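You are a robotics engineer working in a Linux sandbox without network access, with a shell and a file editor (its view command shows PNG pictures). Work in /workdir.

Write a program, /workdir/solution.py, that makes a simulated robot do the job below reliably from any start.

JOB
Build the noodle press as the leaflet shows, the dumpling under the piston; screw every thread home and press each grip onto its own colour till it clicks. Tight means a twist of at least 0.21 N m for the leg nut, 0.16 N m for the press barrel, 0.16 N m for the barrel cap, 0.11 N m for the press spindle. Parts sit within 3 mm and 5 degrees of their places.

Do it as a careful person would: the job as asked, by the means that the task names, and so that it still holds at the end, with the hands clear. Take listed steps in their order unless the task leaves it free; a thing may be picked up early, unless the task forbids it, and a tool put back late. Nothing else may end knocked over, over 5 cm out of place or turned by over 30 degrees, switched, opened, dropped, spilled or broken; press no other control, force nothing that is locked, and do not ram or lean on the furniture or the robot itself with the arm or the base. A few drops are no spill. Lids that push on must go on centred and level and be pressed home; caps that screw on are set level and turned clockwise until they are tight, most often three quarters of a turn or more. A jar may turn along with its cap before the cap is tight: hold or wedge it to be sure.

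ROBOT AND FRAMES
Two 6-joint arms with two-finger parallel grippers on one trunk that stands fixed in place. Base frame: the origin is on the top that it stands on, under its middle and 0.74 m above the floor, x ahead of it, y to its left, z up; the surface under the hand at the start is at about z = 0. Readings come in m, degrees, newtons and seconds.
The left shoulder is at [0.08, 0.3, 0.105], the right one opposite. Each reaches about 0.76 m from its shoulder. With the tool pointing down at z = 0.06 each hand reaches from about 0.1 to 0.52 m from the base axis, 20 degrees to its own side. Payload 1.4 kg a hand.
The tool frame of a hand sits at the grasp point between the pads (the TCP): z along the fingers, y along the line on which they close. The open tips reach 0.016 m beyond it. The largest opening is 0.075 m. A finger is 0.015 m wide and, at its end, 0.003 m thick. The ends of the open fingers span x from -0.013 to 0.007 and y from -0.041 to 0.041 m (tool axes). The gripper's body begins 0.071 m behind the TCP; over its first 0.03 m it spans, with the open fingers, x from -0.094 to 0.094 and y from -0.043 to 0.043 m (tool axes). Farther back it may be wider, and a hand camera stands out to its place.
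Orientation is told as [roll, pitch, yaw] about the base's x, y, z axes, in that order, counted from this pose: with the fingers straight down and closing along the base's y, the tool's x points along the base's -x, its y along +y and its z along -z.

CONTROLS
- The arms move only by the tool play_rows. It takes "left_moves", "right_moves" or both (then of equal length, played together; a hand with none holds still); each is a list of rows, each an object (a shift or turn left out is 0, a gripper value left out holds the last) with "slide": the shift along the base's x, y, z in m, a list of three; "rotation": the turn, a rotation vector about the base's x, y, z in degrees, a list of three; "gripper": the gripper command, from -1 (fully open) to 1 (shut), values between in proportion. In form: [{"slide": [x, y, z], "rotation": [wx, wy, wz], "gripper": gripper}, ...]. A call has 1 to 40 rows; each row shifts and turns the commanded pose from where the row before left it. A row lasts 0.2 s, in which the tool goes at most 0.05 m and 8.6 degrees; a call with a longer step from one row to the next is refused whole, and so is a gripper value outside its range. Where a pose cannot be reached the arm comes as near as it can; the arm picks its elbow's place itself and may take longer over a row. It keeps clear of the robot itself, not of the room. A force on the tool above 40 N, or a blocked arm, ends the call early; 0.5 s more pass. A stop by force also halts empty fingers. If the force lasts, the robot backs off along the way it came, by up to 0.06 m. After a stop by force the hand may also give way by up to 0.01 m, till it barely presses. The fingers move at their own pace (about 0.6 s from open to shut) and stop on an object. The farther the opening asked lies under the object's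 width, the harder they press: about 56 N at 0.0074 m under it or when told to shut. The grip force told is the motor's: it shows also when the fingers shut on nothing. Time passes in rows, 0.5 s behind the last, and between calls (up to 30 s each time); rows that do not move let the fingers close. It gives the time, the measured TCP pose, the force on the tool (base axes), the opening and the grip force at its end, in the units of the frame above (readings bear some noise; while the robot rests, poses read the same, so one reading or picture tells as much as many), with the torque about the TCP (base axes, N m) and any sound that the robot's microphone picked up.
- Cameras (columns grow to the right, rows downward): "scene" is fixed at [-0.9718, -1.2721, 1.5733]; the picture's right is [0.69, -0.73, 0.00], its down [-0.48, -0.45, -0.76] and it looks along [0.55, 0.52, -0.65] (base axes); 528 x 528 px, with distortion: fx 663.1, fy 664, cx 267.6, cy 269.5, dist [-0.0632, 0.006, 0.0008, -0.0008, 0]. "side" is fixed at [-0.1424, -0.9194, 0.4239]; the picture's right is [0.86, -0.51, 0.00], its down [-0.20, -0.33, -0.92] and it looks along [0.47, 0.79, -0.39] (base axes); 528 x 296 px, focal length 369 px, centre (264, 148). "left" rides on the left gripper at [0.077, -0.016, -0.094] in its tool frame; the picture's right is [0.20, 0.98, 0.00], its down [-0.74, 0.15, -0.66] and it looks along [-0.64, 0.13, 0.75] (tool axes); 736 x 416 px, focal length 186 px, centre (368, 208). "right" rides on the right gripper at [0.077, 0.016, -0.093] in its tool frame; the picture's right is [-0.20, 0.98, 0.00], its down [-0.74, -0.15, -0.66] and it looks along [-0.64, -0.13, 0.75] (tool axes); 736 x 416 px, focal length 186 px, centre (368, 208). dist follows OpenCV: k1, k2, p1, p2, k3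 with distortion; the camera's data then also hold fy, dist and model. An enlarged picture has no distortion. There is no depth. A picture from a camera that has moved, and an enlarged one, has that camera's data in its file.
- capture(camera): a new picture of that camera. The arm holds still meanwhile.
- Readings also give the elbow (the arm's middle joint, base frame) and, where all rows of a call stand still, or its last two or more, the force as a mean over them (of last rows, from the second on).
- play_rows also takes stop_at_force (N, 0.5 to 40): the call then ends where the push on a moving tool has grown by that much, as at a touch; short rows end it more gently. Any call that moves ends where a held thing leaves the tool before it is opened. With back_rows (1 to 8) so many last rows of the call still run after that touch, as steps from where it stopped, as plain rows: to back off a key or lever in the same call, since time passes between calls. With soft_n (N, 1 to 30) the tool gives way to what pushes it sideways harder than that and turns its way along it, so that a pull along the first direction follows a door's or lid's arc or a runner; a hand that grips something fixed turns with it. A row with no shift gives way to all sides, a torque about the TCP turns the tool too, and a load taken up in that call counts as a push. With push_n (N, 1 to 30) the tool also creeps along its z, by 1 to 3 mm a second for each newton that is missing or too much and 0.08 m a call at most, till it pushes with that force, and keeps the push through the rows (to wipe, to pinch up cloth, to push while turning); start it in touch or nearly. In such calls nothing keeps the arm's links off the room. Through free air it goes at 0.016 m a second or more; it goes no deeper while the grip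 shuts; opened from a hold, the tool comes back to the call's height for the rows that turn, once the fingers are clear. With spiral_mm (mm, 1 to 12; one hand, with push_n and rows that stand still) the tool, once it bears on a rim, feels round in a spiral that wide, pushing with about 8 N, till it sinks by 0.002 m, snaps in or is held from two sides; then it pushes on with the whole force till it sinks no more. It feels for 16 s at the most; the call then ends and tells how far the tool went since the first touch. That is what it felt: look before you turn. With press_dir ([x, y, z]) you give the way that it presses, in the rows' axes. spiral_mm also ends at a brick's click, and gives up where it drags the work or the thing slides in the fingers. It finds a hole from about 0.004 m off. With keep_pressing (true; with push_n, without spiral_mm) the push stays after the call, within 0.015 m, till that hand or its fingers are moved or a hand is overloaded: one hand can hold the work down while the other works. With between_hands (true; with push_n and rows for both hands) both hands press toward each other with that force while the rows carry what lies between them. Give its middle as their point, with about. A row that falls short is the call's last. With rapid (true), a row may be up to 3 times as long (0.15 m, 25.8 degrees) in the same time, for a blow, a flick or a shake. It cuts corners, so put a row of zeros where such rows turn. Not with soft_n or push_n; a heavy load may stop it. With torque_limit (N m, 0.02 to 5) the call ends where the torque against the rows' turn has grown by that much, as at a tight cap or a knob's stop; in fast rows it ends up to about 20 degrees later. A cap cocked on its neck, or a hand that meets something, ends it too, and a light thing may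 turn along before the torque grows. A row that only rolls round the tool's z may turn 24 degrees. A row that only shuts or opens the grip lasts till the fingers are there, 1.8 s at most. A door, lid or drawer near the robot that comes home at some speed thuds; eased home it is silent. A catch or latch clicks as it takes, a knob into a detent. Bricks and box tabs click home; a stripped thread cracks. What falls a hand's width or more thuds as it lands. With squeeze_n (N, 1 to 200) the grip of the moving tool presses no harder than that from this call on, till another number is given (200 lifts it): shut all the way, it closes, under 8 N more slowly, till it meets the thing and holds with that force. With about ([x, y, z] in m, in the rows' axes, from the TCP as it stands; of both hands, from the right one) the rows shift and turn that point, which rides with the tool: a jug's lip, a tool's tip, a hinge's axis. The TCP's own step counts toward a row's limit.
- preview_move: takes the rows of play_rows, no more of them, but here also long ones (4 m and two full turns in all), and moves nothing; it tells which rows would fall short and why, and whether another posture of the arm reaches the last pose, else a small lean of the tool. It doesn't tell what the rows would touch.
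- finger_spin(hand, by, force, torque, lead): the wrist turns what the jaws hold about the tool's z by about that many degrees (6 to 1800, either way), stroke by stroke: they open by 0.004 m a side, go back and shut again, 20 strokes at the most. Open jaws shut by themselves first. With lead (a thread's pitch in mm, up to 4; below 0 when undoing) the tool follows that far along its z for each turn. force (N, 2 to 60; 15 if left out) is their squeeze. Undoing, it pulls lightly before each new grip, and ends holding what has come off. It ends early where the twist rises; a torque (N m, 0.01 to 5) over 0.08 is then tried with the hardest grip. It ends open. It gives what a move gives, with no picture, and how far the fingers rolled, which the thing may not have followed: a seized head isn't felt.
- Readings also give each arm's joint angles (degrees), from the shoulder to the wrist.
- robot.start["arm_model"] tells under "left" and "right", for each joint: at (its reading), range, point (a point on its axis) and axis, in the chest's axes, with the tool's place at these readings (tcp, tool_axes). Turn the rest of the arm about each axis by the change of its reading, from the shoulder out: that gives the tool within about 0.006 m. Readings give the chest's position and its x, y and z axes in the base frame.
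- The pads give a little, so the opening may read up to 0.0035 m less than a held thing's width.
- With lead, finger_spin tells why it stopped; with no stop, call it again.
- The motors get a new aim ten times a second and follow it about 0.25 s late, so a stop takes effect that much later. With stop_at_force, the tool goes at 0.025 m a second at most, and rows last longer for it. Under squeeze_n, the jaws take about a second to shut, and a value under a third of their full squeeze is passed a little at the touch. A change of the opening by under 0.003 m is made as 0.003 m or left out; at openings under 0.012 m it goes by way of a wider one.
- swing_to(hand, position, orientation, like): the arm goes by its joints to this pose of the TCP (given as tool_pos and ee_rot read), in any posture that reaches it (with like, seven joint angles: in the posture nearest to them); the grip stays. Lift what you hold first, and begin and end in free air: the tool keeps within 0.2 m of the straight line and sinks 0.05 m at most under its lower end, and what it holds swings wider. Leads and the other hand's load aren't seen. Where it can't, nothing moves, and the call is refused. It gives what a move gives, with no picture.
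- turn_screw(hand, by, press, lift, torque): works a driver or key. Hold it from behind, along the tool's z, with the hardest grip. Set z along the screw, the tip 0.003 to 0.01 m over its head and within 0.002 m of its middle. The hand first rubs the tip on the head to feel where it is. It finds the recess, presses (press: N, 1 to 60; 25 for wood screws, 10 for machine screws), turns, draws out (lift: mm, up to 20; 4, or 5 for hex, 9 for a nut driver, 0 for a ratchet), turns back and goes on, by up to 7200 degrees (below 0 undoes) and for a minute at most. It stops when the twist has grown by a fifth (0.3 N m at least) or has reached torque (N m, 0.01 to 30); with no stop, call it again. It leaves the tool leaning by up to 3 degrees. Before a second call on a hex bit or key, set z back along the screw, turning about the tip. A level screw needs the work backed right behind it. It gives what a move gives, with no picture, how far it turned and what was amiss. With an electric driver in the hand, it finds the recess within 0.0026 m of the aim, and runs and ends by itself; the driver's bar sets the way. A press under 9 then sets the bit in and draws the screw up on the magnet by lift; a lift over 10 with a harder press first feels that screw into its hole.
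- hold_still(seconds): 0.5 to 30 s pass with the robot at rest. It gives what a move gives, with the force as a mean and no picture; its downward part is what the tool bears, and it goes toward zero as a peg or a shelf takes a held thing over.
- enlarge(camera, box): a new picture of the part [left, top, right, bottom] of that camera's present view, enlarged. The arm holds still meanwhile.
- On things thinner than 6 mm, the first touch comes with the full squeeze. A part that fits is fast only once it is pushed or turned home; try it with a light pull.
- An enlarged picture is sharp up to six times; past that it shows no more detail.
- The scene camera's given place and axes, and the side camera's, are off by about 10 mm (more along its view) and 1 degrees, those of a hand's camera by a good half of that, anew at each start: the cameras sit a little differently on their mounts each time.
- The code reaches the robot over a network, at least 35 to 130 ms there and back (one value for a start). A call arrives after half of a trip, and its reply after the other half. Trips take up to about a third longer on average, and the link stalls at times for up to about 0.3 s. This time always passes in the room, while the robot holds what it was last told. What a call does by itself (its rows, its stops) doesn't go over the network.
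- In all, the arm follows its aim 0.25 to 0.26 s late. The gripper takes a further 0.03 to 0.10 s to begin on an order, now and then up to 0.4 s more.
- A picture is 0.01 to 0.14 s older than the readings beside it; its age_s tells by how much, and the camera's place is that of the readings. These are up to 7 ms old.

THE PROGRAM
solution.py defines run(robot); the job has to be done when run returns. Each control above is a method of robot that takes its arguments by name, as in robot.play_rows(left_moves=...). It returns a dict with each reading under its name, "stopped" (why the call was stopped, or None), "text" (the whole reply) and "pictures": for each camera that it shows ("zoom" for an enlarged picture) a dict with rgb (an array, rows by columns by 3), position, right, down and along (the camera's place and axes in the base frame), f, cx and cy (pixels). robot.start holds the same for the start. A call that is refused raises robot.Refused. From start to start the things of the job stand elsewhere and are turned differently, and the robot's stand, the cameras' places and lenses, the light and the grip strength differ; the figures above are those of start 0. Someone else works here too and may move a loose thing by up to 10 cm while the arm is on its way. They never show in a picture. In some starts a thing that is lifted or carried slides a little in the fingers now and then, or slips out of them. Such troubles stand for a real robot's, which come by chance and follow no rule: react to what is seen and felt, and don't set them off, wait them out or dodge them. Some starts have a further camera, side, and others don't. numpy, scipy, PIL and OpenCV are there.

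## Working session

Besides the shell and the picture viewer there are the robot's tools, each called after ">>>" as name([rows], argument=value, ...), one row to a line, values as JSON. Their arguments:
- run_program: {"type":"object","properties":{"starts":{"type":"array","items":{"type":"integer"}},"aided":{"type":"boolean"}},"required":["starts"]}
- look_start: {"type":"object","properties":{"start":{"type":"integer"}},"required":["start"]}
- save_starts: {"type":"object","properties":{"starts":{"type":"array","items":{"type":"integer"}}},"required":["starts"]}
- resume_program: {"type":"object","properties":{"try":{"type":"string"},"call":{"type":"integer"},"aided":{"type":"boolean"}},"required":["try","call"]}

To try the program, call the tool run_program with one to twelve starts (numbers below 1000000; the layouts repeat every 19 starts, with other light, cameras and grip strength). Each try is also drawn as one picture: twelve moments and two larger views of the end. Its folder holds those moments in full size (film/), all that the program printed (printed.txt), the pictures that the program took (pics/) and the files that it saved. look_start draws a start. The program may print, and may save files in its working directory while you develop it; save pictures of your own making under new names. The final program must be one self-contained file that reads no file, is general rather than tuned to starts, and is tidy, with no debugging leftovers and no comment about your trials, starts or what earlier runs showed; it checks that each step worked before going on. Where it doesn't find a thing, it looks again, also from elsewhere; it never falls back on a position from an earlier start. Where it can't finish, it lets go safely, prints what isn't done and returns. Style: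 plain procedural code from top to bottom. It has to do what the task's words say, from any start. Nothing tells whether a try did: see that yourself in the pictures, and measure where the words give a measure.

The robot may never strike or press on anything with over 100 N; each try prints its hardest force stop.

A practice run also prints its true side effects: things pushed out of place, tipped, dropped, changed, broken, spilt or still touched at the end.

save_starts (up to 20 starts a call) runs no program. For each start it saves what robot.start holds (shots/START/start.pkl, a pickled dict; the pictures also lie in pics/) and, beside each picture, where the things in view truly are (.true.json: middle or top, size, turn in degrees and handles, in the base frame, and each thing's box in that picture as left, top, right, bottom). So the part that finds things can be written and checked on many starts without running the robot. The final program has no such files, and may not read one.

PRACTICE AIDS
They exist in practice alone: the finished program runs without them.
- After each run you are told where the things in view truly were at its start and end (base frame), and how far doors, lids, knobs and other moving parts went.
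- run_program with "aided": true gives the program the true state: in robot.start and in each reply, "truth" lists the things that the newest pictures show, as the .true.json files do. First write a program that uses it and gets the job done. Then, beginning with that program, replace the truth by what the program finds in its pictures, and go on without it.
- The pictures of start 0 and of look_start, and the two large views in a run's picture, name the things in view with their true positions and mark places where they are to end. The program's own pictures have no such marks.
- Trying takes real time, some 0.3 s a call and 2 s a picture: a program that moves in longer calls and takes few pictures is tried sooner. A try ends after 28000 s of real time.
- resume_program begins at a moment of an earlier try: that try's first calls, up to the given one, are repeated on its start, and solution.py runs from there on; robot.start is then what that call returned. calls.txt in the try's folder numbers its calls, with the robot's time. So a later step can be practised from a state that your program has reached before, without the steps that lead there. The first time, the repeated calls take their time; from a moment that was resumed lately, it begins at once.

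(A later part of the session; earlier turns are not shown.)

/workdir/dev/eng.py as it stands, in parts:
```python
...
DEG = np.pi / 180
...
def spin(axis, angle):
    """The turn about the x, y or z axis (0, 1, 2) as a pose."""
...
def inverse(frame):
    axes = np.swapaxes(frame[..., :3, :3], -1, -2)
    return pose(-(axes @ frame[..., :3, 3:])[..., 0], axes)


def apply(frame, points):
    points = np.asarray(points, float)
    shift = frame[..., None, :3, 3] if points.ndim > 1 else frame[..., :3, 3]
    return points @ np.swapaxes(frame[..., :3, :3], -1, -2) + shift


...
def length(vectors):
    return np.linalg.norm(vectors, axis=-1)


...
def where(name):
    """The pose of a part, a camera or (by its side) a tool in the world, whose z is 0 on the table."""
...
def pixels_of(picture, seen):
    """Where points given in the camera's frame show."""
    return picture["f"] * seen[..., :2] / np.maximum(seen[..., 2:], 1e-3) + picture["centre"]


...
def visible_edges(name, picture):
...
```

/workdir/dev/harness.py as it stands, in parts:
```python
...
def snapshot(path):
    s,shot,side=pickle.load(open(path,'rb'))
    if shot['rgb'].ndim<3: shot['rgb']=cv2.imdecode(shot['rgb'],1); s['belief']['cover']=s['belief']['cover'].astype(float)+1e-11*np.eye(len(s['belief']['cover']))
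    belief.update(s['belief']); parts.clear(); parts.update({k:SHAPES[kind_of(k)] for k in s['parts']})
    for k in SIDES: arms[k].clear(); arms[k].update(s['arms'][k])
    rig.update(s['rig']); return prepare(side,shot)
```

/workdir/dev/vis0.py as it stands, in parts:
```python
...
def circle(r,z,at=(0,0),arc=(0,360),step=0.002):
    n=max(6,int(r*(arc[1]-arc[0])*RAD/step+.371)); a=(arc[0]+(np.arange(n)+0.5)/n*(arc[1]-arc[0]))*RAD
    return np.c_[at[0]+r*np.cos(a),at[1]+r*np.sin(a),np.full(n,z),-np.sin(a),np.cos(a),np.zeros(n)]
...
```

```bash
cd /workdir; cat dev/dims.py | head -40; cat > /tmp/t.py <<'E'
import sys; sys.path.insert(0,'/workdir/dev')
from harness import *
out=[]
for n in (147,253):
    pic=snapshot('/workdir/runs/060_start1/s%04d.pkl'%n)
    c=pixels_of(pic,apply(inverse(where('left camera'))@where('base'),(spin(2,330*DEG)@[.08,0,.03,1])[:3])).astype(int); Z=6; x0,y0=c[0]-60,c[1]-50
    g=(255*(pic['rgb']/255.)**.55).astype(np.uint8)
    im=cv2.resize(g[y0:y0+110,x0:x0+120],None,fx=Z,fy=Z,interpolation=cv2.INTER_CUBIC)
    for name,col in (('base',(0,255,255)),('leg 2',(255,0,0))):
        s,_=visible_edges(name,pic); px=pixels_of(pic,apply(inverse(where('left camera'))@where(name),s[:,:3]))
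        for p in px: cv2.circle(im,tuple(((p-[x0,y0]+.5)*Z).astype(int).tolist()),1,col,-1)
    out.append(im); print(pic['f'],length(where('left camera')[:3,3]-where('leg 2')[:3,3]))
cv2.imwrite('/workdir/pics/a.png',np.hstack(out)[:,:,::-1])
E
python /tmp/t.py
```

```text
from harness import *
import copy, glob
from scipy.optimize import least_squares
def refit(name,make,p0,paths,free=None,loosen=(2,2,1.5,1.5),show=True,widths=(6,4,3,2,1.5,1.2)):
    """joint fit of shape parameters and per-picture poses"""
    data=[]
    for path in paths:
        pic=snapshot(path)
        if name not in parts: continue
        cam=pic['side']+' camera'
        data.append(dict(pic=pic,T=inverse(where(cam))@where(name),path=path,x=np.zeros(6)))
    p=np.array(p0,float); sd=spread(*loosen)
    for w in widths:
        n=len(p); A=[];b=[]
        for k,d in enumerate(data):
            pic=snapshot(d['path']); cam=pic['side']+' camera'; T=d['T']@nudge(d['x'])
            belief['value'][name]=inverse(where(belief['parent'][name]))@where(cam)@T
            parts[name]=make(*p); eye=inverse(T)[:3,3]
            s0,num=outline(parts[name],eye); vis,_=visible_edges(name,pic)
            keep=(np.abs(s0[:,None,:3]-vis[None,:,:3]).sum(2)<1e-9).any(1) if len(vis) else np.zeros(len(s0),bool)
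            if keep.sum()<10: continue
            px,nr,sp,sc,mv=project_edges(pic,T,s0[keep]); near=max(1,.17*MM*sc.mean())
            off,st=nearest_edges(pic,px,nr,w*near)
            J=np.zeros((keep.sum(),n+6*len(data))); J[:,n+6*k:n+6*k+6]=mv
            for i in range(n):
                q=p.copy(); q[i]+=.002; s1,_=outline(make(*q),eye)
                if len(s1)==len(s0): J[:,i]=((project_edges(pic,T,s1[keep])[0]-px)*nr).sum(1)/.002
            wt=np.sqrt(np.minimum(sp,6)/6*np.minimum(st/.05,1))/(1+(off/(.6*w*near))**2)/near
            A.append(J*wt[:,None]); b.append(off*wt)
            P=np.zeros((6,J.shape[1])); P[:,n+6*k:n+6*k+6]=np.diag(1/sd); A.append(P); b.append(-d['x']/sd)
            d['good']=np.mean((st>pic['faint'])&(abs(off)<1.2*near)); d['im']=overlay(pic,[name])
        P=np.zeros((n,n+6*len(data))); P[:,:n]=np.diag([1/2 if free is None or i in free else 1e3 for i in range(n)]); A.append(P); b.append(P[:,:n]@(np.array(p0)-p))
        x=np.linalg.lstsq(np.vstack(A),np.concatenate(b),rcond=None)[0]; p+=x[:n]
        for k,d in enumerate(data): d['x']+=x[n+6*k:n+6*k+6]
    print(name,p.round(2),'good',np.round([d.get('good',0) for d in data],2))
    if show: sheet([d['im'] for d in data if 'im' in d][:9],3,size=(552,312))
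    return p
def snaps(run,*calls):
    all_=sorted(glob.glob(f'/workdir/runs/{run}*/s0*.pkl')+glob.glob(f'/workdir/runs/{run}*/s1*.pkl'))
    return [a for a in all_ if not calls or int(a[-8:-4]) in calls]
309.5 0.1535167305550779
330.7 0.15566647264271208
```

View /workdir/pics/a.png

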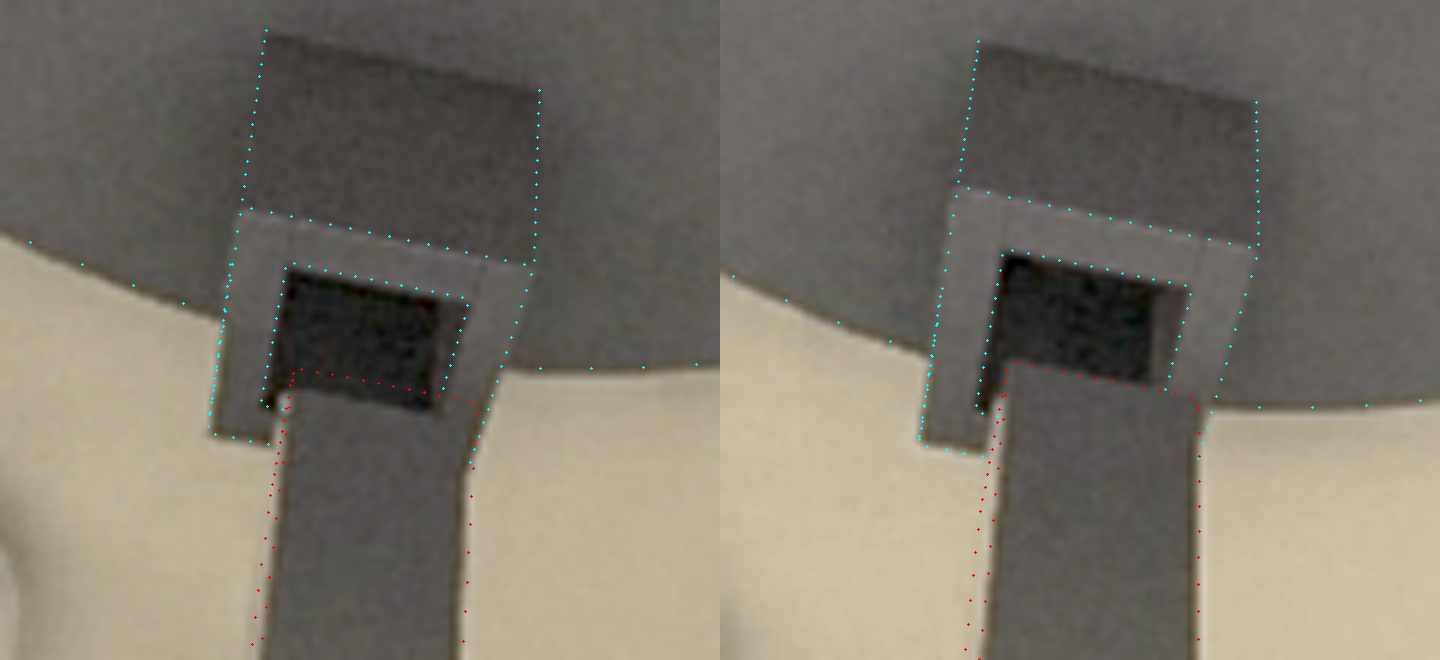

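```bash
cd /workdir; wc -l src/p*.py
```

```text
   154 src/p1_arm.py
   220 src/p2_shapes.py
   164 src/p3_belief.py
   251 src/p4_sight.py
   277 src/p5_motion.py
   397 src/p6_finding.py
   348 src/p7_handling.py
    99 src/p8_fitting.py
   141 src/p9_screwing.py
   198 src/pa_job.py
  2249 total
```

```bash
cd /workdir; cat src/p7*.py src/p8*.py
```

```text
# ---------------------------------------------------------------- taking and setting down

PAD = np.array([0, 0, 9 * MM])
OPENING = 14 * MM
SEEN = 0.45
BULK = hand_balls(0.02)[::2]
GRASPS = {  # pads' place (x, y) and heights on the part, width, directions, side tilt, dislike
    "dish": [((0, 50), (19,), 2, (0,), -33, 0)],
    "leg": [((0, 0), (52, 60), 14, (0,), 0, 0)],
    "plate": [((0, 0), (18.5, 21), 62, range(0, 120, 15), 0, 0), ((0, 52), (9, 11), 26, (90, 270), 0, 1)],
    "nut": [((0, 0), (10.5, 12), 27, (0,), 0, 0)],
    "die": [((0, 0), (15, 17), 54, (0,), 0, 0)],
    "barrel": [((0, 0), (36, 48, 62), 55, (0,), 0, 0)],
    "dumpling": [((0, 0), (31,), 42, (0,), 0, 0)],
    "piston": [((0, 0), (25, 27), 16, (0,), 0, 0)],
    "cap": [((0, 0), (22, 24), 31, (0,), 0, 0), ((0, 0), (10,), 62, (0,), 0, 0.3)],
    "spindle": [((0, 0), (56,), 16, (0, 180), 0, 0)],
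}
GIRTHS = {  # the heights and widths at which a part that is tipped over can be held from any side
    "leg": ((52, 14),), "nut": ((9, 27),), "die": ((7.5, 54),), "barrel": ((48, 55),), "dumpling": ((18, 42),),
    "piston": ((5, 48), (22, 16)), "cap": ((6.5, 62), (20, 31)), "spindle": ((28, 12),),
    "red grip": ((16, 20.6),), "green grip": ((16, 20.6),)}


def grasps_of(entries):
    """The tool's poses in the part's frame, the widths between the pads, and how little each is liked."""
    tools, widths, dislikes = [], [], []
    tilts = np.arange(-30, 70, 7.5)
    for place, heights, width, yaws, side_tilt, dislike in entries:
        for rank, height in enumerate(heights):
            for yaw in yaws:
                tools.append(pose(np.array([*place, height]) * MM) @ spin(2, yaw * DEG) @ spin(0, side_tilt * DEG)
                             @ spin(1, -tilts * DEG) @ DOWNWARD @ pose(-PAD))
                widths.append(np.full(len(tilts), width * MM))
                dislikes.append(dislike + 0.3 * rank + np.abs(tilts) / 60)
    return np.concatenate(tools), np.concatenate(widths), np.concatenate(dislikes)


def grasps_all_round(name):
    """The same for a part that is tipped over."""
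    tools, widths, dislikes = [], [], []
    tilts = np.arange(-180, 180, 7.5)
    for height, width in GIRTHS[kind_of(name)]:
        for yaw in (90, 270) if name == "spindle" else (0,):
            for shy in (0, 2.5, 5):
                tools.append(raised(height * MM) @ spin(2, yaw * DEG) @ spin(1, -tilts * DEG) @ raised(shy * MM) @ DOWNWARD @ pose(-PAD))
                widths.append(np.full(len(tilts), width * MM))
                dislikes.append(shy / 8 + np.abs(tilts - 60) / 120)
    return np.concatenate(tools), np.concatenate(widths), np.concatenate(dislikes)


def likenesses(name):
    """The turns that leave a part as it was."""
    turns = spin(2, np.arange(0, 360, 360 / (SHAPES[kind_of(name)]["repeats"] or 24)) * DEG)
    return np.concatenate([turns, turns @ raised(36 * MM) @ DOWNWARD]) if name == "dumpling" else turns


def strain(side, tools):
    """How awkward tool poses are for an arm; infinite where it can't take them."""
    joints = joints_for(side, tools)
    room, reach = joint_room(joints), length(tools[..., :2, 3] - ROOT[side][:2])
    cost = np.exp(-np.maximum(room, 0) / (8 * DEG)) + 0.25 * joints[..., 5] ** 2 + 0.8 * joints[..., 4] ** 2
    lowest = (tools[..., 2, :3] @ BULK[:, :3].T + tools[..., 2, 3:] - BULK[:, 3]).min(axis=-1)
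    return np.where((room > 1.5 * DEG) & (lowest > -3 * MM), cost + (np.maximum(reach - 0.35, 0) / 0.12) ** 2, np.inf)


def drawn_back(tools, distance):
    return tools @ raised(-distance)


def back_off_distance(name, grasp):
    """How far the open hand has to go back along its fingers to be clear of the part."""
    return np.clip(0.028 - apply(inverse(grasp), parts[name]["corners"])[:, 2].min(), 0.035, 0.07)


def path_cost(side, tools):
    """The strain of the worst of the poses along the first axis."""
    return strain(side, tools).max(axis=0)


def open_gap(width):
    return min(width + OPENING, WIDEST)


def release_gap(name, width):
    """The barrel leaves the fingers little room to open."""
    return min(width + (4.5 if name in ("dumpling", "piston") else 11) * MM, WIDEST)


def lift_of(name):
    return 0.04 if belief["parent"][name] else 0.025


def pick_poses(name, tools):
    return np.array([tools, drawn_back(tools, 0.025), drawn_back(tools, 0.05), raised(lift_of(name)) @ tools])


def place_poses(tools, frames, rise, sweep):
    """The tool where it sets a part down, as it then draws back or turns the part, and where it came from."""
    after = [frames @ spin(2, -share * sweep) @ inverse(frames) @ tools if sweep else drawn_back(tools, 0.04 * share)
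             for share in (0.5, 1)]
    return np.array([tools, *after, raised(rise) @ tools])


def crowding(side, paths, gap, skip=()):
    """What each path (the poses along the first axis) costs for lack of room; infinite where the arm would touch."""
    room = clearance(side, joints_for(side, paths), gap, skip=skip)
    return np.where(room.min(axis=0) > 0.7 * MM, np.exp(-room.min(axis=0) / (1.5 * MM)) + np.exp(-room[-1] / (8 * MM)), np.inf)


def plan_move(name, goals, rise, sweep=0.0, sides=SIDES):
    """The cheapest arm and grasp, as a tool pose in the part's frame, that takes the part to one of the goals."""
    upright = lean(where(name) @ likenesses(name)).min() < 25 * DEG and lean(goals).min() < 25 * DEG
    all_round = kind_of(name) in GIRTHS and not (upright and kind_of(name) in GRASPS)
    grasps, widths, dislikes = grasps_all_round(name) if all_round else grasps_of(GRASPS[kind_of(name)])
    dislikes += rig["unrest"] * chance.random(len(dislikes))
    turned_grasps = likenesses(name)[None] @ grasps[:, None]
    picks = pick_poses(name, where(name) @ turned_grasps)
    places = place_poses(goals[None] @ grasps[:, None], goals[None], rise, sweep)
    best = {"cost": np.inf}
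    for side in sides:
        pick_costs, place_costs = 0.5 * path_cost(side, picks), path_cost(side, places)
        pick_costs += rig["unrest"] * (chance.random(pick_costs.shape[1]) + chance.random())
        bounds = pick_costs.min(axis=1) + place_costs.min(axis=1) + dislikes
        for number in np.argsort(bounds):
            if not bounds[number] < best["cost"] - 0.3:
                break
            gap, ways = open_gap(widths[number]), np.argsort(place_costs[number])[:12]
            pick_costs[number] += crowding(side, picks[:3, number], gap)
            if pick_costs[number].min() == np.inf:
                continue
            cramped = crowding(side, places[:, number, ways], release_gap(name, widths[number]), [name])
            place_cost = (place_costs[number, ways] + cramped).min()
            costs = pick_costs[number] + place_cost + dislikes[number]
            for way in np.argsort(costs):
                if costs[way] < best["cost"] and permitted(side, picks[2::-1, number, way], gap + 4 * MM):
                    best = {"side": side, "grasp": turned_grasps[number, way], "width": widths[number],
                            "cost": costs[way], "placing": place_cost + dislikes[number]}
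    return best if best["cost"] < np.inf else None


def settle(side, tool, near=0.5 * MM):
    """Brings the tool to a true pose close by, making up for the joints' friction."""
    for _ in range(3):
        miss = twist_of(inverse(where(side)) @ tool)
        if length(miss[:3]) < near and length(miss[3:]) < near / 0.08:
            return
        play(side, joints_for(side, tool), 0.5)


def inspect(side, *names, around=None):
    """Fits the named parts, and others that show, in a close-up; tells how well the named ones matched."""
    picture = close_up(side, np.vstack([corners_of(name) for name in names]) if around is None else around, 1.5)
    matches = track_all(picture, dict.fromkeys(names)) if picture else {}
    return [matches.get(name) or 0.0 for name in names]


def look_from_elsewhere(side, name):
    """Takes the camera to a fresh view of the part, and tells how well it matches there."""
    park(OTHER[side])
    points = apply(where(name), np.vstack(parts[name]["edges"])[::3, :3])
    steep = (68, 90) if belief["parent"][name] == "barrel" and name != "cap" else (25, 85)
    choices = np.vstack([viewpoints(side, middle_of(name), (0.11, 0.22), steep) for _ in range(2)])
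    choices = choices[np.argsort(length(choices - arms[side]["joints"]))[:50]]
    eyes = (true_chain(side, choices)[:, 6] @ belief["value"][side + " camera"])[:, :3, 3]
    shown = np.array([np.mean(~hidden_by_parts(eye, points)) for eye in eyes])
    for index in np.argsort(-shown / (1 + 0.15 * length(choices - arms[side]["joints"])))[:3]:
        if travel(side, choices[index]):
            return inspect(side, belief["parent"][name] or name, name, around=corners_of(name))[1]
    return 0.0


def confirm(side, name):
    """Makes sure that a part which the hand has let go of shows where it is believed to be."""
    if inspect(side, belief["parent"][name] or name, name, around=corners_of(name))[1] > SEEN:
        return
    withdraw(side)
    for slack in (1, 3):
        doubt(name, slack * spread(1, 1, 1.5, 2))
        if look_from_elsewhere(side, name) > SEEN:
            return
    lose(name)
    raise Trouble("it is not where it was put")


def grip_part(side, name, plan):
    """Shuts the hand on the part; the dumpling is squashed only so far that it keeps no dent."""
    soft = name == "dumpling"
    set_gap(side, plan["width"] - 5.5 * MM if soft else 0, squeeze_n=200)
    if arms[side]["grip"] < 1 if soft else abs(arms[side]["gap"] - plan["width"] + 1.5 * MM) > 4 * MM:
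        doubt(name, spread(3, 1, 1, 3))
        raise Trouble("the fingers did not close on it")
    doubt(name, np.array([0.5 * MM, 2 * MM, 0.5 * MM, 1.5 * DEG, 1 * DEG, 2 * DEG]), plan["grasp"][:3, :3])
    rig["taken from"][name] = belief["parent"][name], belief["value"][name]
    attach(name, side)
    arms[side]["held width"] = plan["width"]


def note_squared(side, name, grasp):
    """Takes in that the pads have centred the part between them, and have squared it up if its sides are flat."""
    flat = (0.25 if kind_of(name) == "leg" else 1.5) * DEG
    if name not in ("dish", "dumpling"):
        constrain(name, side, inverse(grasp), np.array([0.1, 0.3 * MM, 0.1, flat, 1, flat]), grasp @ pose(PAD))


def check_held(side, name, match):
    """Makes sure that the part shows in the hand, if need be where it has slid or swung to."""
    for _ in range(2):
        if match > SEEN - 0.1:
            return
        doubt(name, np.array([8 * MM, 1 * MM, 8 * MM, 2 * DEG, 20 * DEG, 2 * DEG]), belief["value"][name][:3, :3].T)
        match = inspect(side, name)[0]
    if match < SEEN and arms[side]["grip"] < 1:
        lose(name)
    if match < SEEN:
        raise Trouble("it does not show in the hand")


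def approach(name, plan):
    """Brings the open hand before the part and makes sure that the part is still there."""
    side, grasp = plan["side"], plan["grasp"]
    back = back_off_distance(name, grasp)
    park(OTHER[side])
    set_gap(side, open_gap(plan["width"]), squeeze_n=200)
    while back > 0.02 and strain(side, drawn_back(where(name) @ grasp, back)) == np.inf:
        back -= 0.005
    if not travel(side, joints_for(side, drawn_back(where(name) @ grasp, back))):
        raise Trouble("the way to it is blocked")
    look_round(side, LOOSE_PARTS)
    if name in parts and inspect(side, name)[0] < 0.4:
        lose(name)
    if name not in parts or length(miss_of(side, drawn_back(where(name) @ grasp, back))[:3]) > 0.02:
        raise Trouble("it is no longer where it was")
    if not permitted(side, pick_poses(name, where(name) @ grasp)[2::-1], open_gap(plan["width"])):
        raise Trouble("the hand would come too near the robot's body")
    settle(side, drawn_back(where(name) @ grasp, back), 1.5 * MM)


def take(name, plan):
    """Picks the part up as planned."""
    side, grasp, lift = plan["side"], plan["grasp"], lift_of(name)
    approach(name, plan)
    if slide_to(side, drawn_back(where(name) @ grasp, 0.008), 0.4):
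        raise Trouble("the hand met something")
    inspect(side, name)
    slide_to(side, where(name) @ grasp, 0.3)
    settle(side, where(name) @ grasp, 0.8 * MM)
    grip_part(side, name, plan)
    inspect(side, name)
    lifted = raised(lift) @ where(side)
    slide_to(side, lifted if permitted(side, lifted[None], arms[side]["gap"]) else drawn_back(where(side), 0.045), 0.3)
    doubt(name, spread(0.3, 0.3, 0.7, 0.7))
    note_squared(side, name, grasp)
    check_held(side, name, inspect(side, name)[0])


def reachable_goals(side, name, goals, rise, sweep=0.0):
    """The numbers of the goals to which the held part can be taken, the handiest first."""
    places = place_poses(tool_for(name, goals), goals, rise, sweep)
    costs = path_cost(side, places) + rig["unrest"] * chance.random(len(goals))
    ways = np.argsort(costs)[:24]
    room = clearance(side, joints_for(side, places[:, ways]), arms[side]["gap"] + 0.006).min(axis=0)
    costs = np.where(room > -1.5 * MM, costs[ways] + np.exp(-room.clip(-0.01) / (1.5 * MM)), np.inf)
    return ways[np.argsort(costs)[:np.isfinite(costs).sum()]]


def hover(side, name, goals, rise, sweep=0.0):
    """Carries the held part to that height over the best of the goals and tells which."""
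    for way in reachable_goals(side, name, goals, rise, sweep)[:3]:
        if travel(side, joints_for(side, raised(rise) @ tool_for(name, goals[way]))):
            doubt(name, spread(0.2, 0.2, 0.5, 0.5))
            return way
    raise Trouble("its place can't be reached with this grasp")


def tool_for(name, frame):
    """The tool's pose that puts the held part at this one."""
    return frame @ inverse(belief["value"][name])


def miss_of(name, frame):
    """What the part lacks of being at this pose, along and about the pose's axes."""
    return twist_of(inverse(frame) @ where(name))


def let_go(side, name, holder):
    """Opens the hand; the part stays with the holder, or on the table."""
    attach(name, holder)
    set_gap(side, release_gap(name, arms[side]["held width"]), squeeze_n=200)


def draw_back(side, back=0.04):
    """Takes the hand back along its fingers, and on till it has room."""
    while back > 0.005 and strain(side, drawn_back(where(side), back)) == np.inf:
        back -= 0.005
    slide_to(side, drawn_back(where(side), back), 0.5)
    get_clear(side)


def lower(side, name, frame):
    """Lowers the held part till it is at that pose or sits on something."""
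    for _ in range(12):
        above = (where(name) - frame)[2, 3]
        step = min(above + 1.2 * MM, 4.5 * MM)
        slide_to(side, raised(-step) @ where(side), 0.1)
        if above < 3.3 * MM or above - (where(name) - frame)[2, 3] < 0.3 * step:
            return


def withdraw(side):
    """Takes a hand away from whatever it is near."""
    if held_by(side):
        for _ in range(4):
            if room_at(side, arms[side]["joints"][None])[0] < 4 * MM:
                slide_to(side, raised(0.015) @ where(side), 0.3)
        get_clear(side)
    elif room_at(side, arms[side]["joints"][None])[0] < 0.7 * TRAVEL_ROOM or arms[side]["grip"] > 2:
        set_gap(side, min(arms[side]["gap"] + 0.012, WIDEST), squeeze_n=200)
        draw_back(side)


def free_places(name, sides):
    """Bare places on the table for the part, those that are handiest for these arms first."""
    cells = np.stack(np.meshgrid(np.arange(0.06, 0.44, 0.02), np.arange(-0.6, 0.6, 0.02), 0), axis=-1).reshape(-1, 3)
    room = np.min([distance_to(model, apply(inverse(where(other)), cells + 0.005 * UP))
                   for other, model in parts.items() if other != name], axis=0)
    room = np.minimum(room, length(cells - where("base")[:3, 3]) - 0.125) - parts[name]["radius"]
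    on_mat = (length(cells[:, None] - rig["mat"]) < parts[name]["radius"] + 0.012).sum(axis=1) > 2
    reaches = np.array([length((cells - ROOT[side])[:, :2]) for side in sides])
    costs = np.square(np.maximum(reaches - 0.26, 0.2 - reaches).clip(0) / 0.12).sum(axis=0) + 2 * np.exp(-room / 0.025)
    costs += chance.uniform(0, 0.3, len(cells))
    usable = np.flatnonzero((room > 0.015) & ~on_mat)
    return cells[usable[np.argsort(costs[usable])]]


def set_down(side, name, frames):
    """Sets the held part down on the table at the best of these poses."""
    frame = frames[hover(side, name, frames, 0.02)]
    inspect(side, name)
    slide_to(side, tool_for(name, raised(5 * MM) @ frame), 0.3)
    lower(side, name, frame)
    let_go(side, name, None)
    draw_back(side)
    believe(name, pose((where(name) - frame)[:3, 3] * [1, 1, 0]) @ frame, FIXED)
    doubt(name, spread(2.5, 0.3, 0.3, 3), frame[:3, :3].T)
    confirm(side, name)


# ---------------------------------------------------------------- putting parts in

ENTRIES = {
    # heights over the seat in mm at which the part meets its mouth and at which the hand has taken it far enough,
    # the radius of the fit (below 0 if the part has the hole), and the tilt in degrees with which it is worked in
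    "dish": (3.5, 0, 40, 0),
    "leg": (22, 0, 9.9, 15),
    "plate": (25.6, 0, -4.75, 0),
    "nut": (15.6, 7, -4, 12),
    "die": (7, 0, 27, 6),
    "barrel": (7, 5.6, -31, 6),
    "dumpling": (75, 54, 21, 0),
    "piston": (39, 2, 24, 7),
    "cap": (10, 8, -28, 6),
    "spindle": (26, 23, 6, 0),
    "red grip": (17.3, 4, -3.8, 12),
    "green grip": (17.3, 4, -3.8, 12),
}


def move_part(side, name, frames, pace=0.5):
    """Takes the held part through these poses."""
    return play(side, joints_for(side, tool_for(name, frames)), pace)


def tipped(name, mouth, azimuth, shift, height, share=1.0):
    """The part over its mouth, tipped toward the azimuth, its lowest point that far past the wall and that high."""
    radius, tilt = ENTRIES[kind_of(name)][2:]
    toe = pose([abs(radius) * MM, 0, 0])
    return (mouth @ spin(2, azimuth) @ pose([np.sign(radius) * shift, 0, height]) @ toe @ spin(1, share * tilt * DEG)
            @ inverse(toe) @ spin(2, -azimuth))


def tip_in(side, name, mouth, azimuth):
    """Dips one edge of the part past the rim, slides it against the wall and stands the part up."""
    radius, tilt = ENTRIES[kind_of(name)][2:]
    aside, dip = min(3.5, 0.5 * abs(radius)) * MM, min(2.2, abs(radius) * tilt * DEG) * MM
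    for height in (7 * MM, 2.5 * MM, -dip):
        move_part(side, name, tipped(name, mouth, azimuth, -aside, height))
    move_part(side, name, tipped(name, mouth, azimuth, 5 * MM, -dip), 0.08)
    upright = [tipped(name, mouth, azimuth, 4.5 * MM, -dip - (1 - share) * 2 * MM, share) for share in (0.5, 0)]
    move_part(side, name, np.array([*upright, mouth @ raised(-5 * MM)]), 0.3)


def tipping_ways(side, name, mouth):
    """The azimuths toward which the part can be tipped, the easiest first."""
    azimuths = np.arange(45, 405, 90 if kind_of(name) == "leg" else 30) * DEG
    tools = tool_for(name, np.array([[tipped(name, mouth, one, shift, -2 * MM) for one in azimuths] for shift in (-4 * MM, 6 * MM)]))
    costs = path_cost(side, tools)
    room = clearance(side, joints_for(side, tools[0]), arms[side]["gap"])
    return [azimuths[index] for index in np.argsort(costs) if costs[index] < np.inf and room[index] > -0.5 * MM]


def slack_of(name):
    """How far off its seat's axis a part may seem to be when it has gone in."""
    return {"dish": 3.5, "dumpling": 4, "piston": 2}.get(name, 1.4) * MM


def aim_at(side, name, mouth, attempt, felt):
    """Where to try the mouth this time; pictures err most along the line of sight, which the rim's felt height shows."""
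    sight = mouth[:3, 3] - where(side + " camera")[:3, 3]
    sight /= length(sight)
    unsure = min(attempt, 4) / 4
    deeper = felt / min(sight[2], -0.5) * chance.uniform(1 - unsure, 1) + chance.normal() * unsure * 0.8 * MM
    aside = chance.normal(size=6) * unsure * spread(0.5, 0, 0, min(1.5, 0.04 / parts[name]["girth"]))
    return pose(deeper * sight) @ mouth @ nudge(aside)


def enter(side, name, holder, seat):
    """Works the held part into the mouth over its seat, as far as the hand can take it; tells whether it went in."""
    height, enough, _, tilt = ENTRIES[kind_of(name)]
    shallow = height - enough < 3.2
    felt = 0.0
    for attempt in range(8):
        look_at_fit(side, name, holder, seat)
        mouth = aim_at(side, name, where(holder) @ seat @ raised(height * MM), attempt, felt)
        ways = tipping_ways(side, name, mouth) if tilt and not (shallow and attempt % 2 == 0) else []
        if ways:
            tip_in(side, name, mouth, ways[attempt // (1 + shallow) % min(len(ways), 4)])
        else:
            move_part(side, name, mouth @ raised(5 * MM))
            settle(side, tool_for(name, mouth @ raised(2 * MM)), 0.7 * MM)
            move_part(side, name, mouth @ raised(-4.5 * MM), 0.05)
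        if miss_of(name, mouth)[2] < -2.5 * MM and not shallow:
            lower(side, name, where(holder) @ seat @ raised(enough * MM))
        look_at_fit(side, name, holder, seat)
        miss = miss_of(name, where(holder) @ seat @ raised(height * MM))
        if miss[2] < (0 if shallow else -min(6, 0.6 * (height - enough))) * MM and length(miss[:2]) < slack_of(name):
            return True
        felt = np.clip(miss[2] + 0.4 * MM, -2 * MM, 2 * MM)
        slide_to(side, raised(8 * MM - miss[2]) @ where(side), 0.2)
    return False


def look_at_fit(side, name, holder, seat):
    around = np.vstack([corners_of(name), apply(where(holder) @ seat, parts[name]["corners"])])
    check_held(side, name, inspect(side, holder, name, around=around)[1])
```

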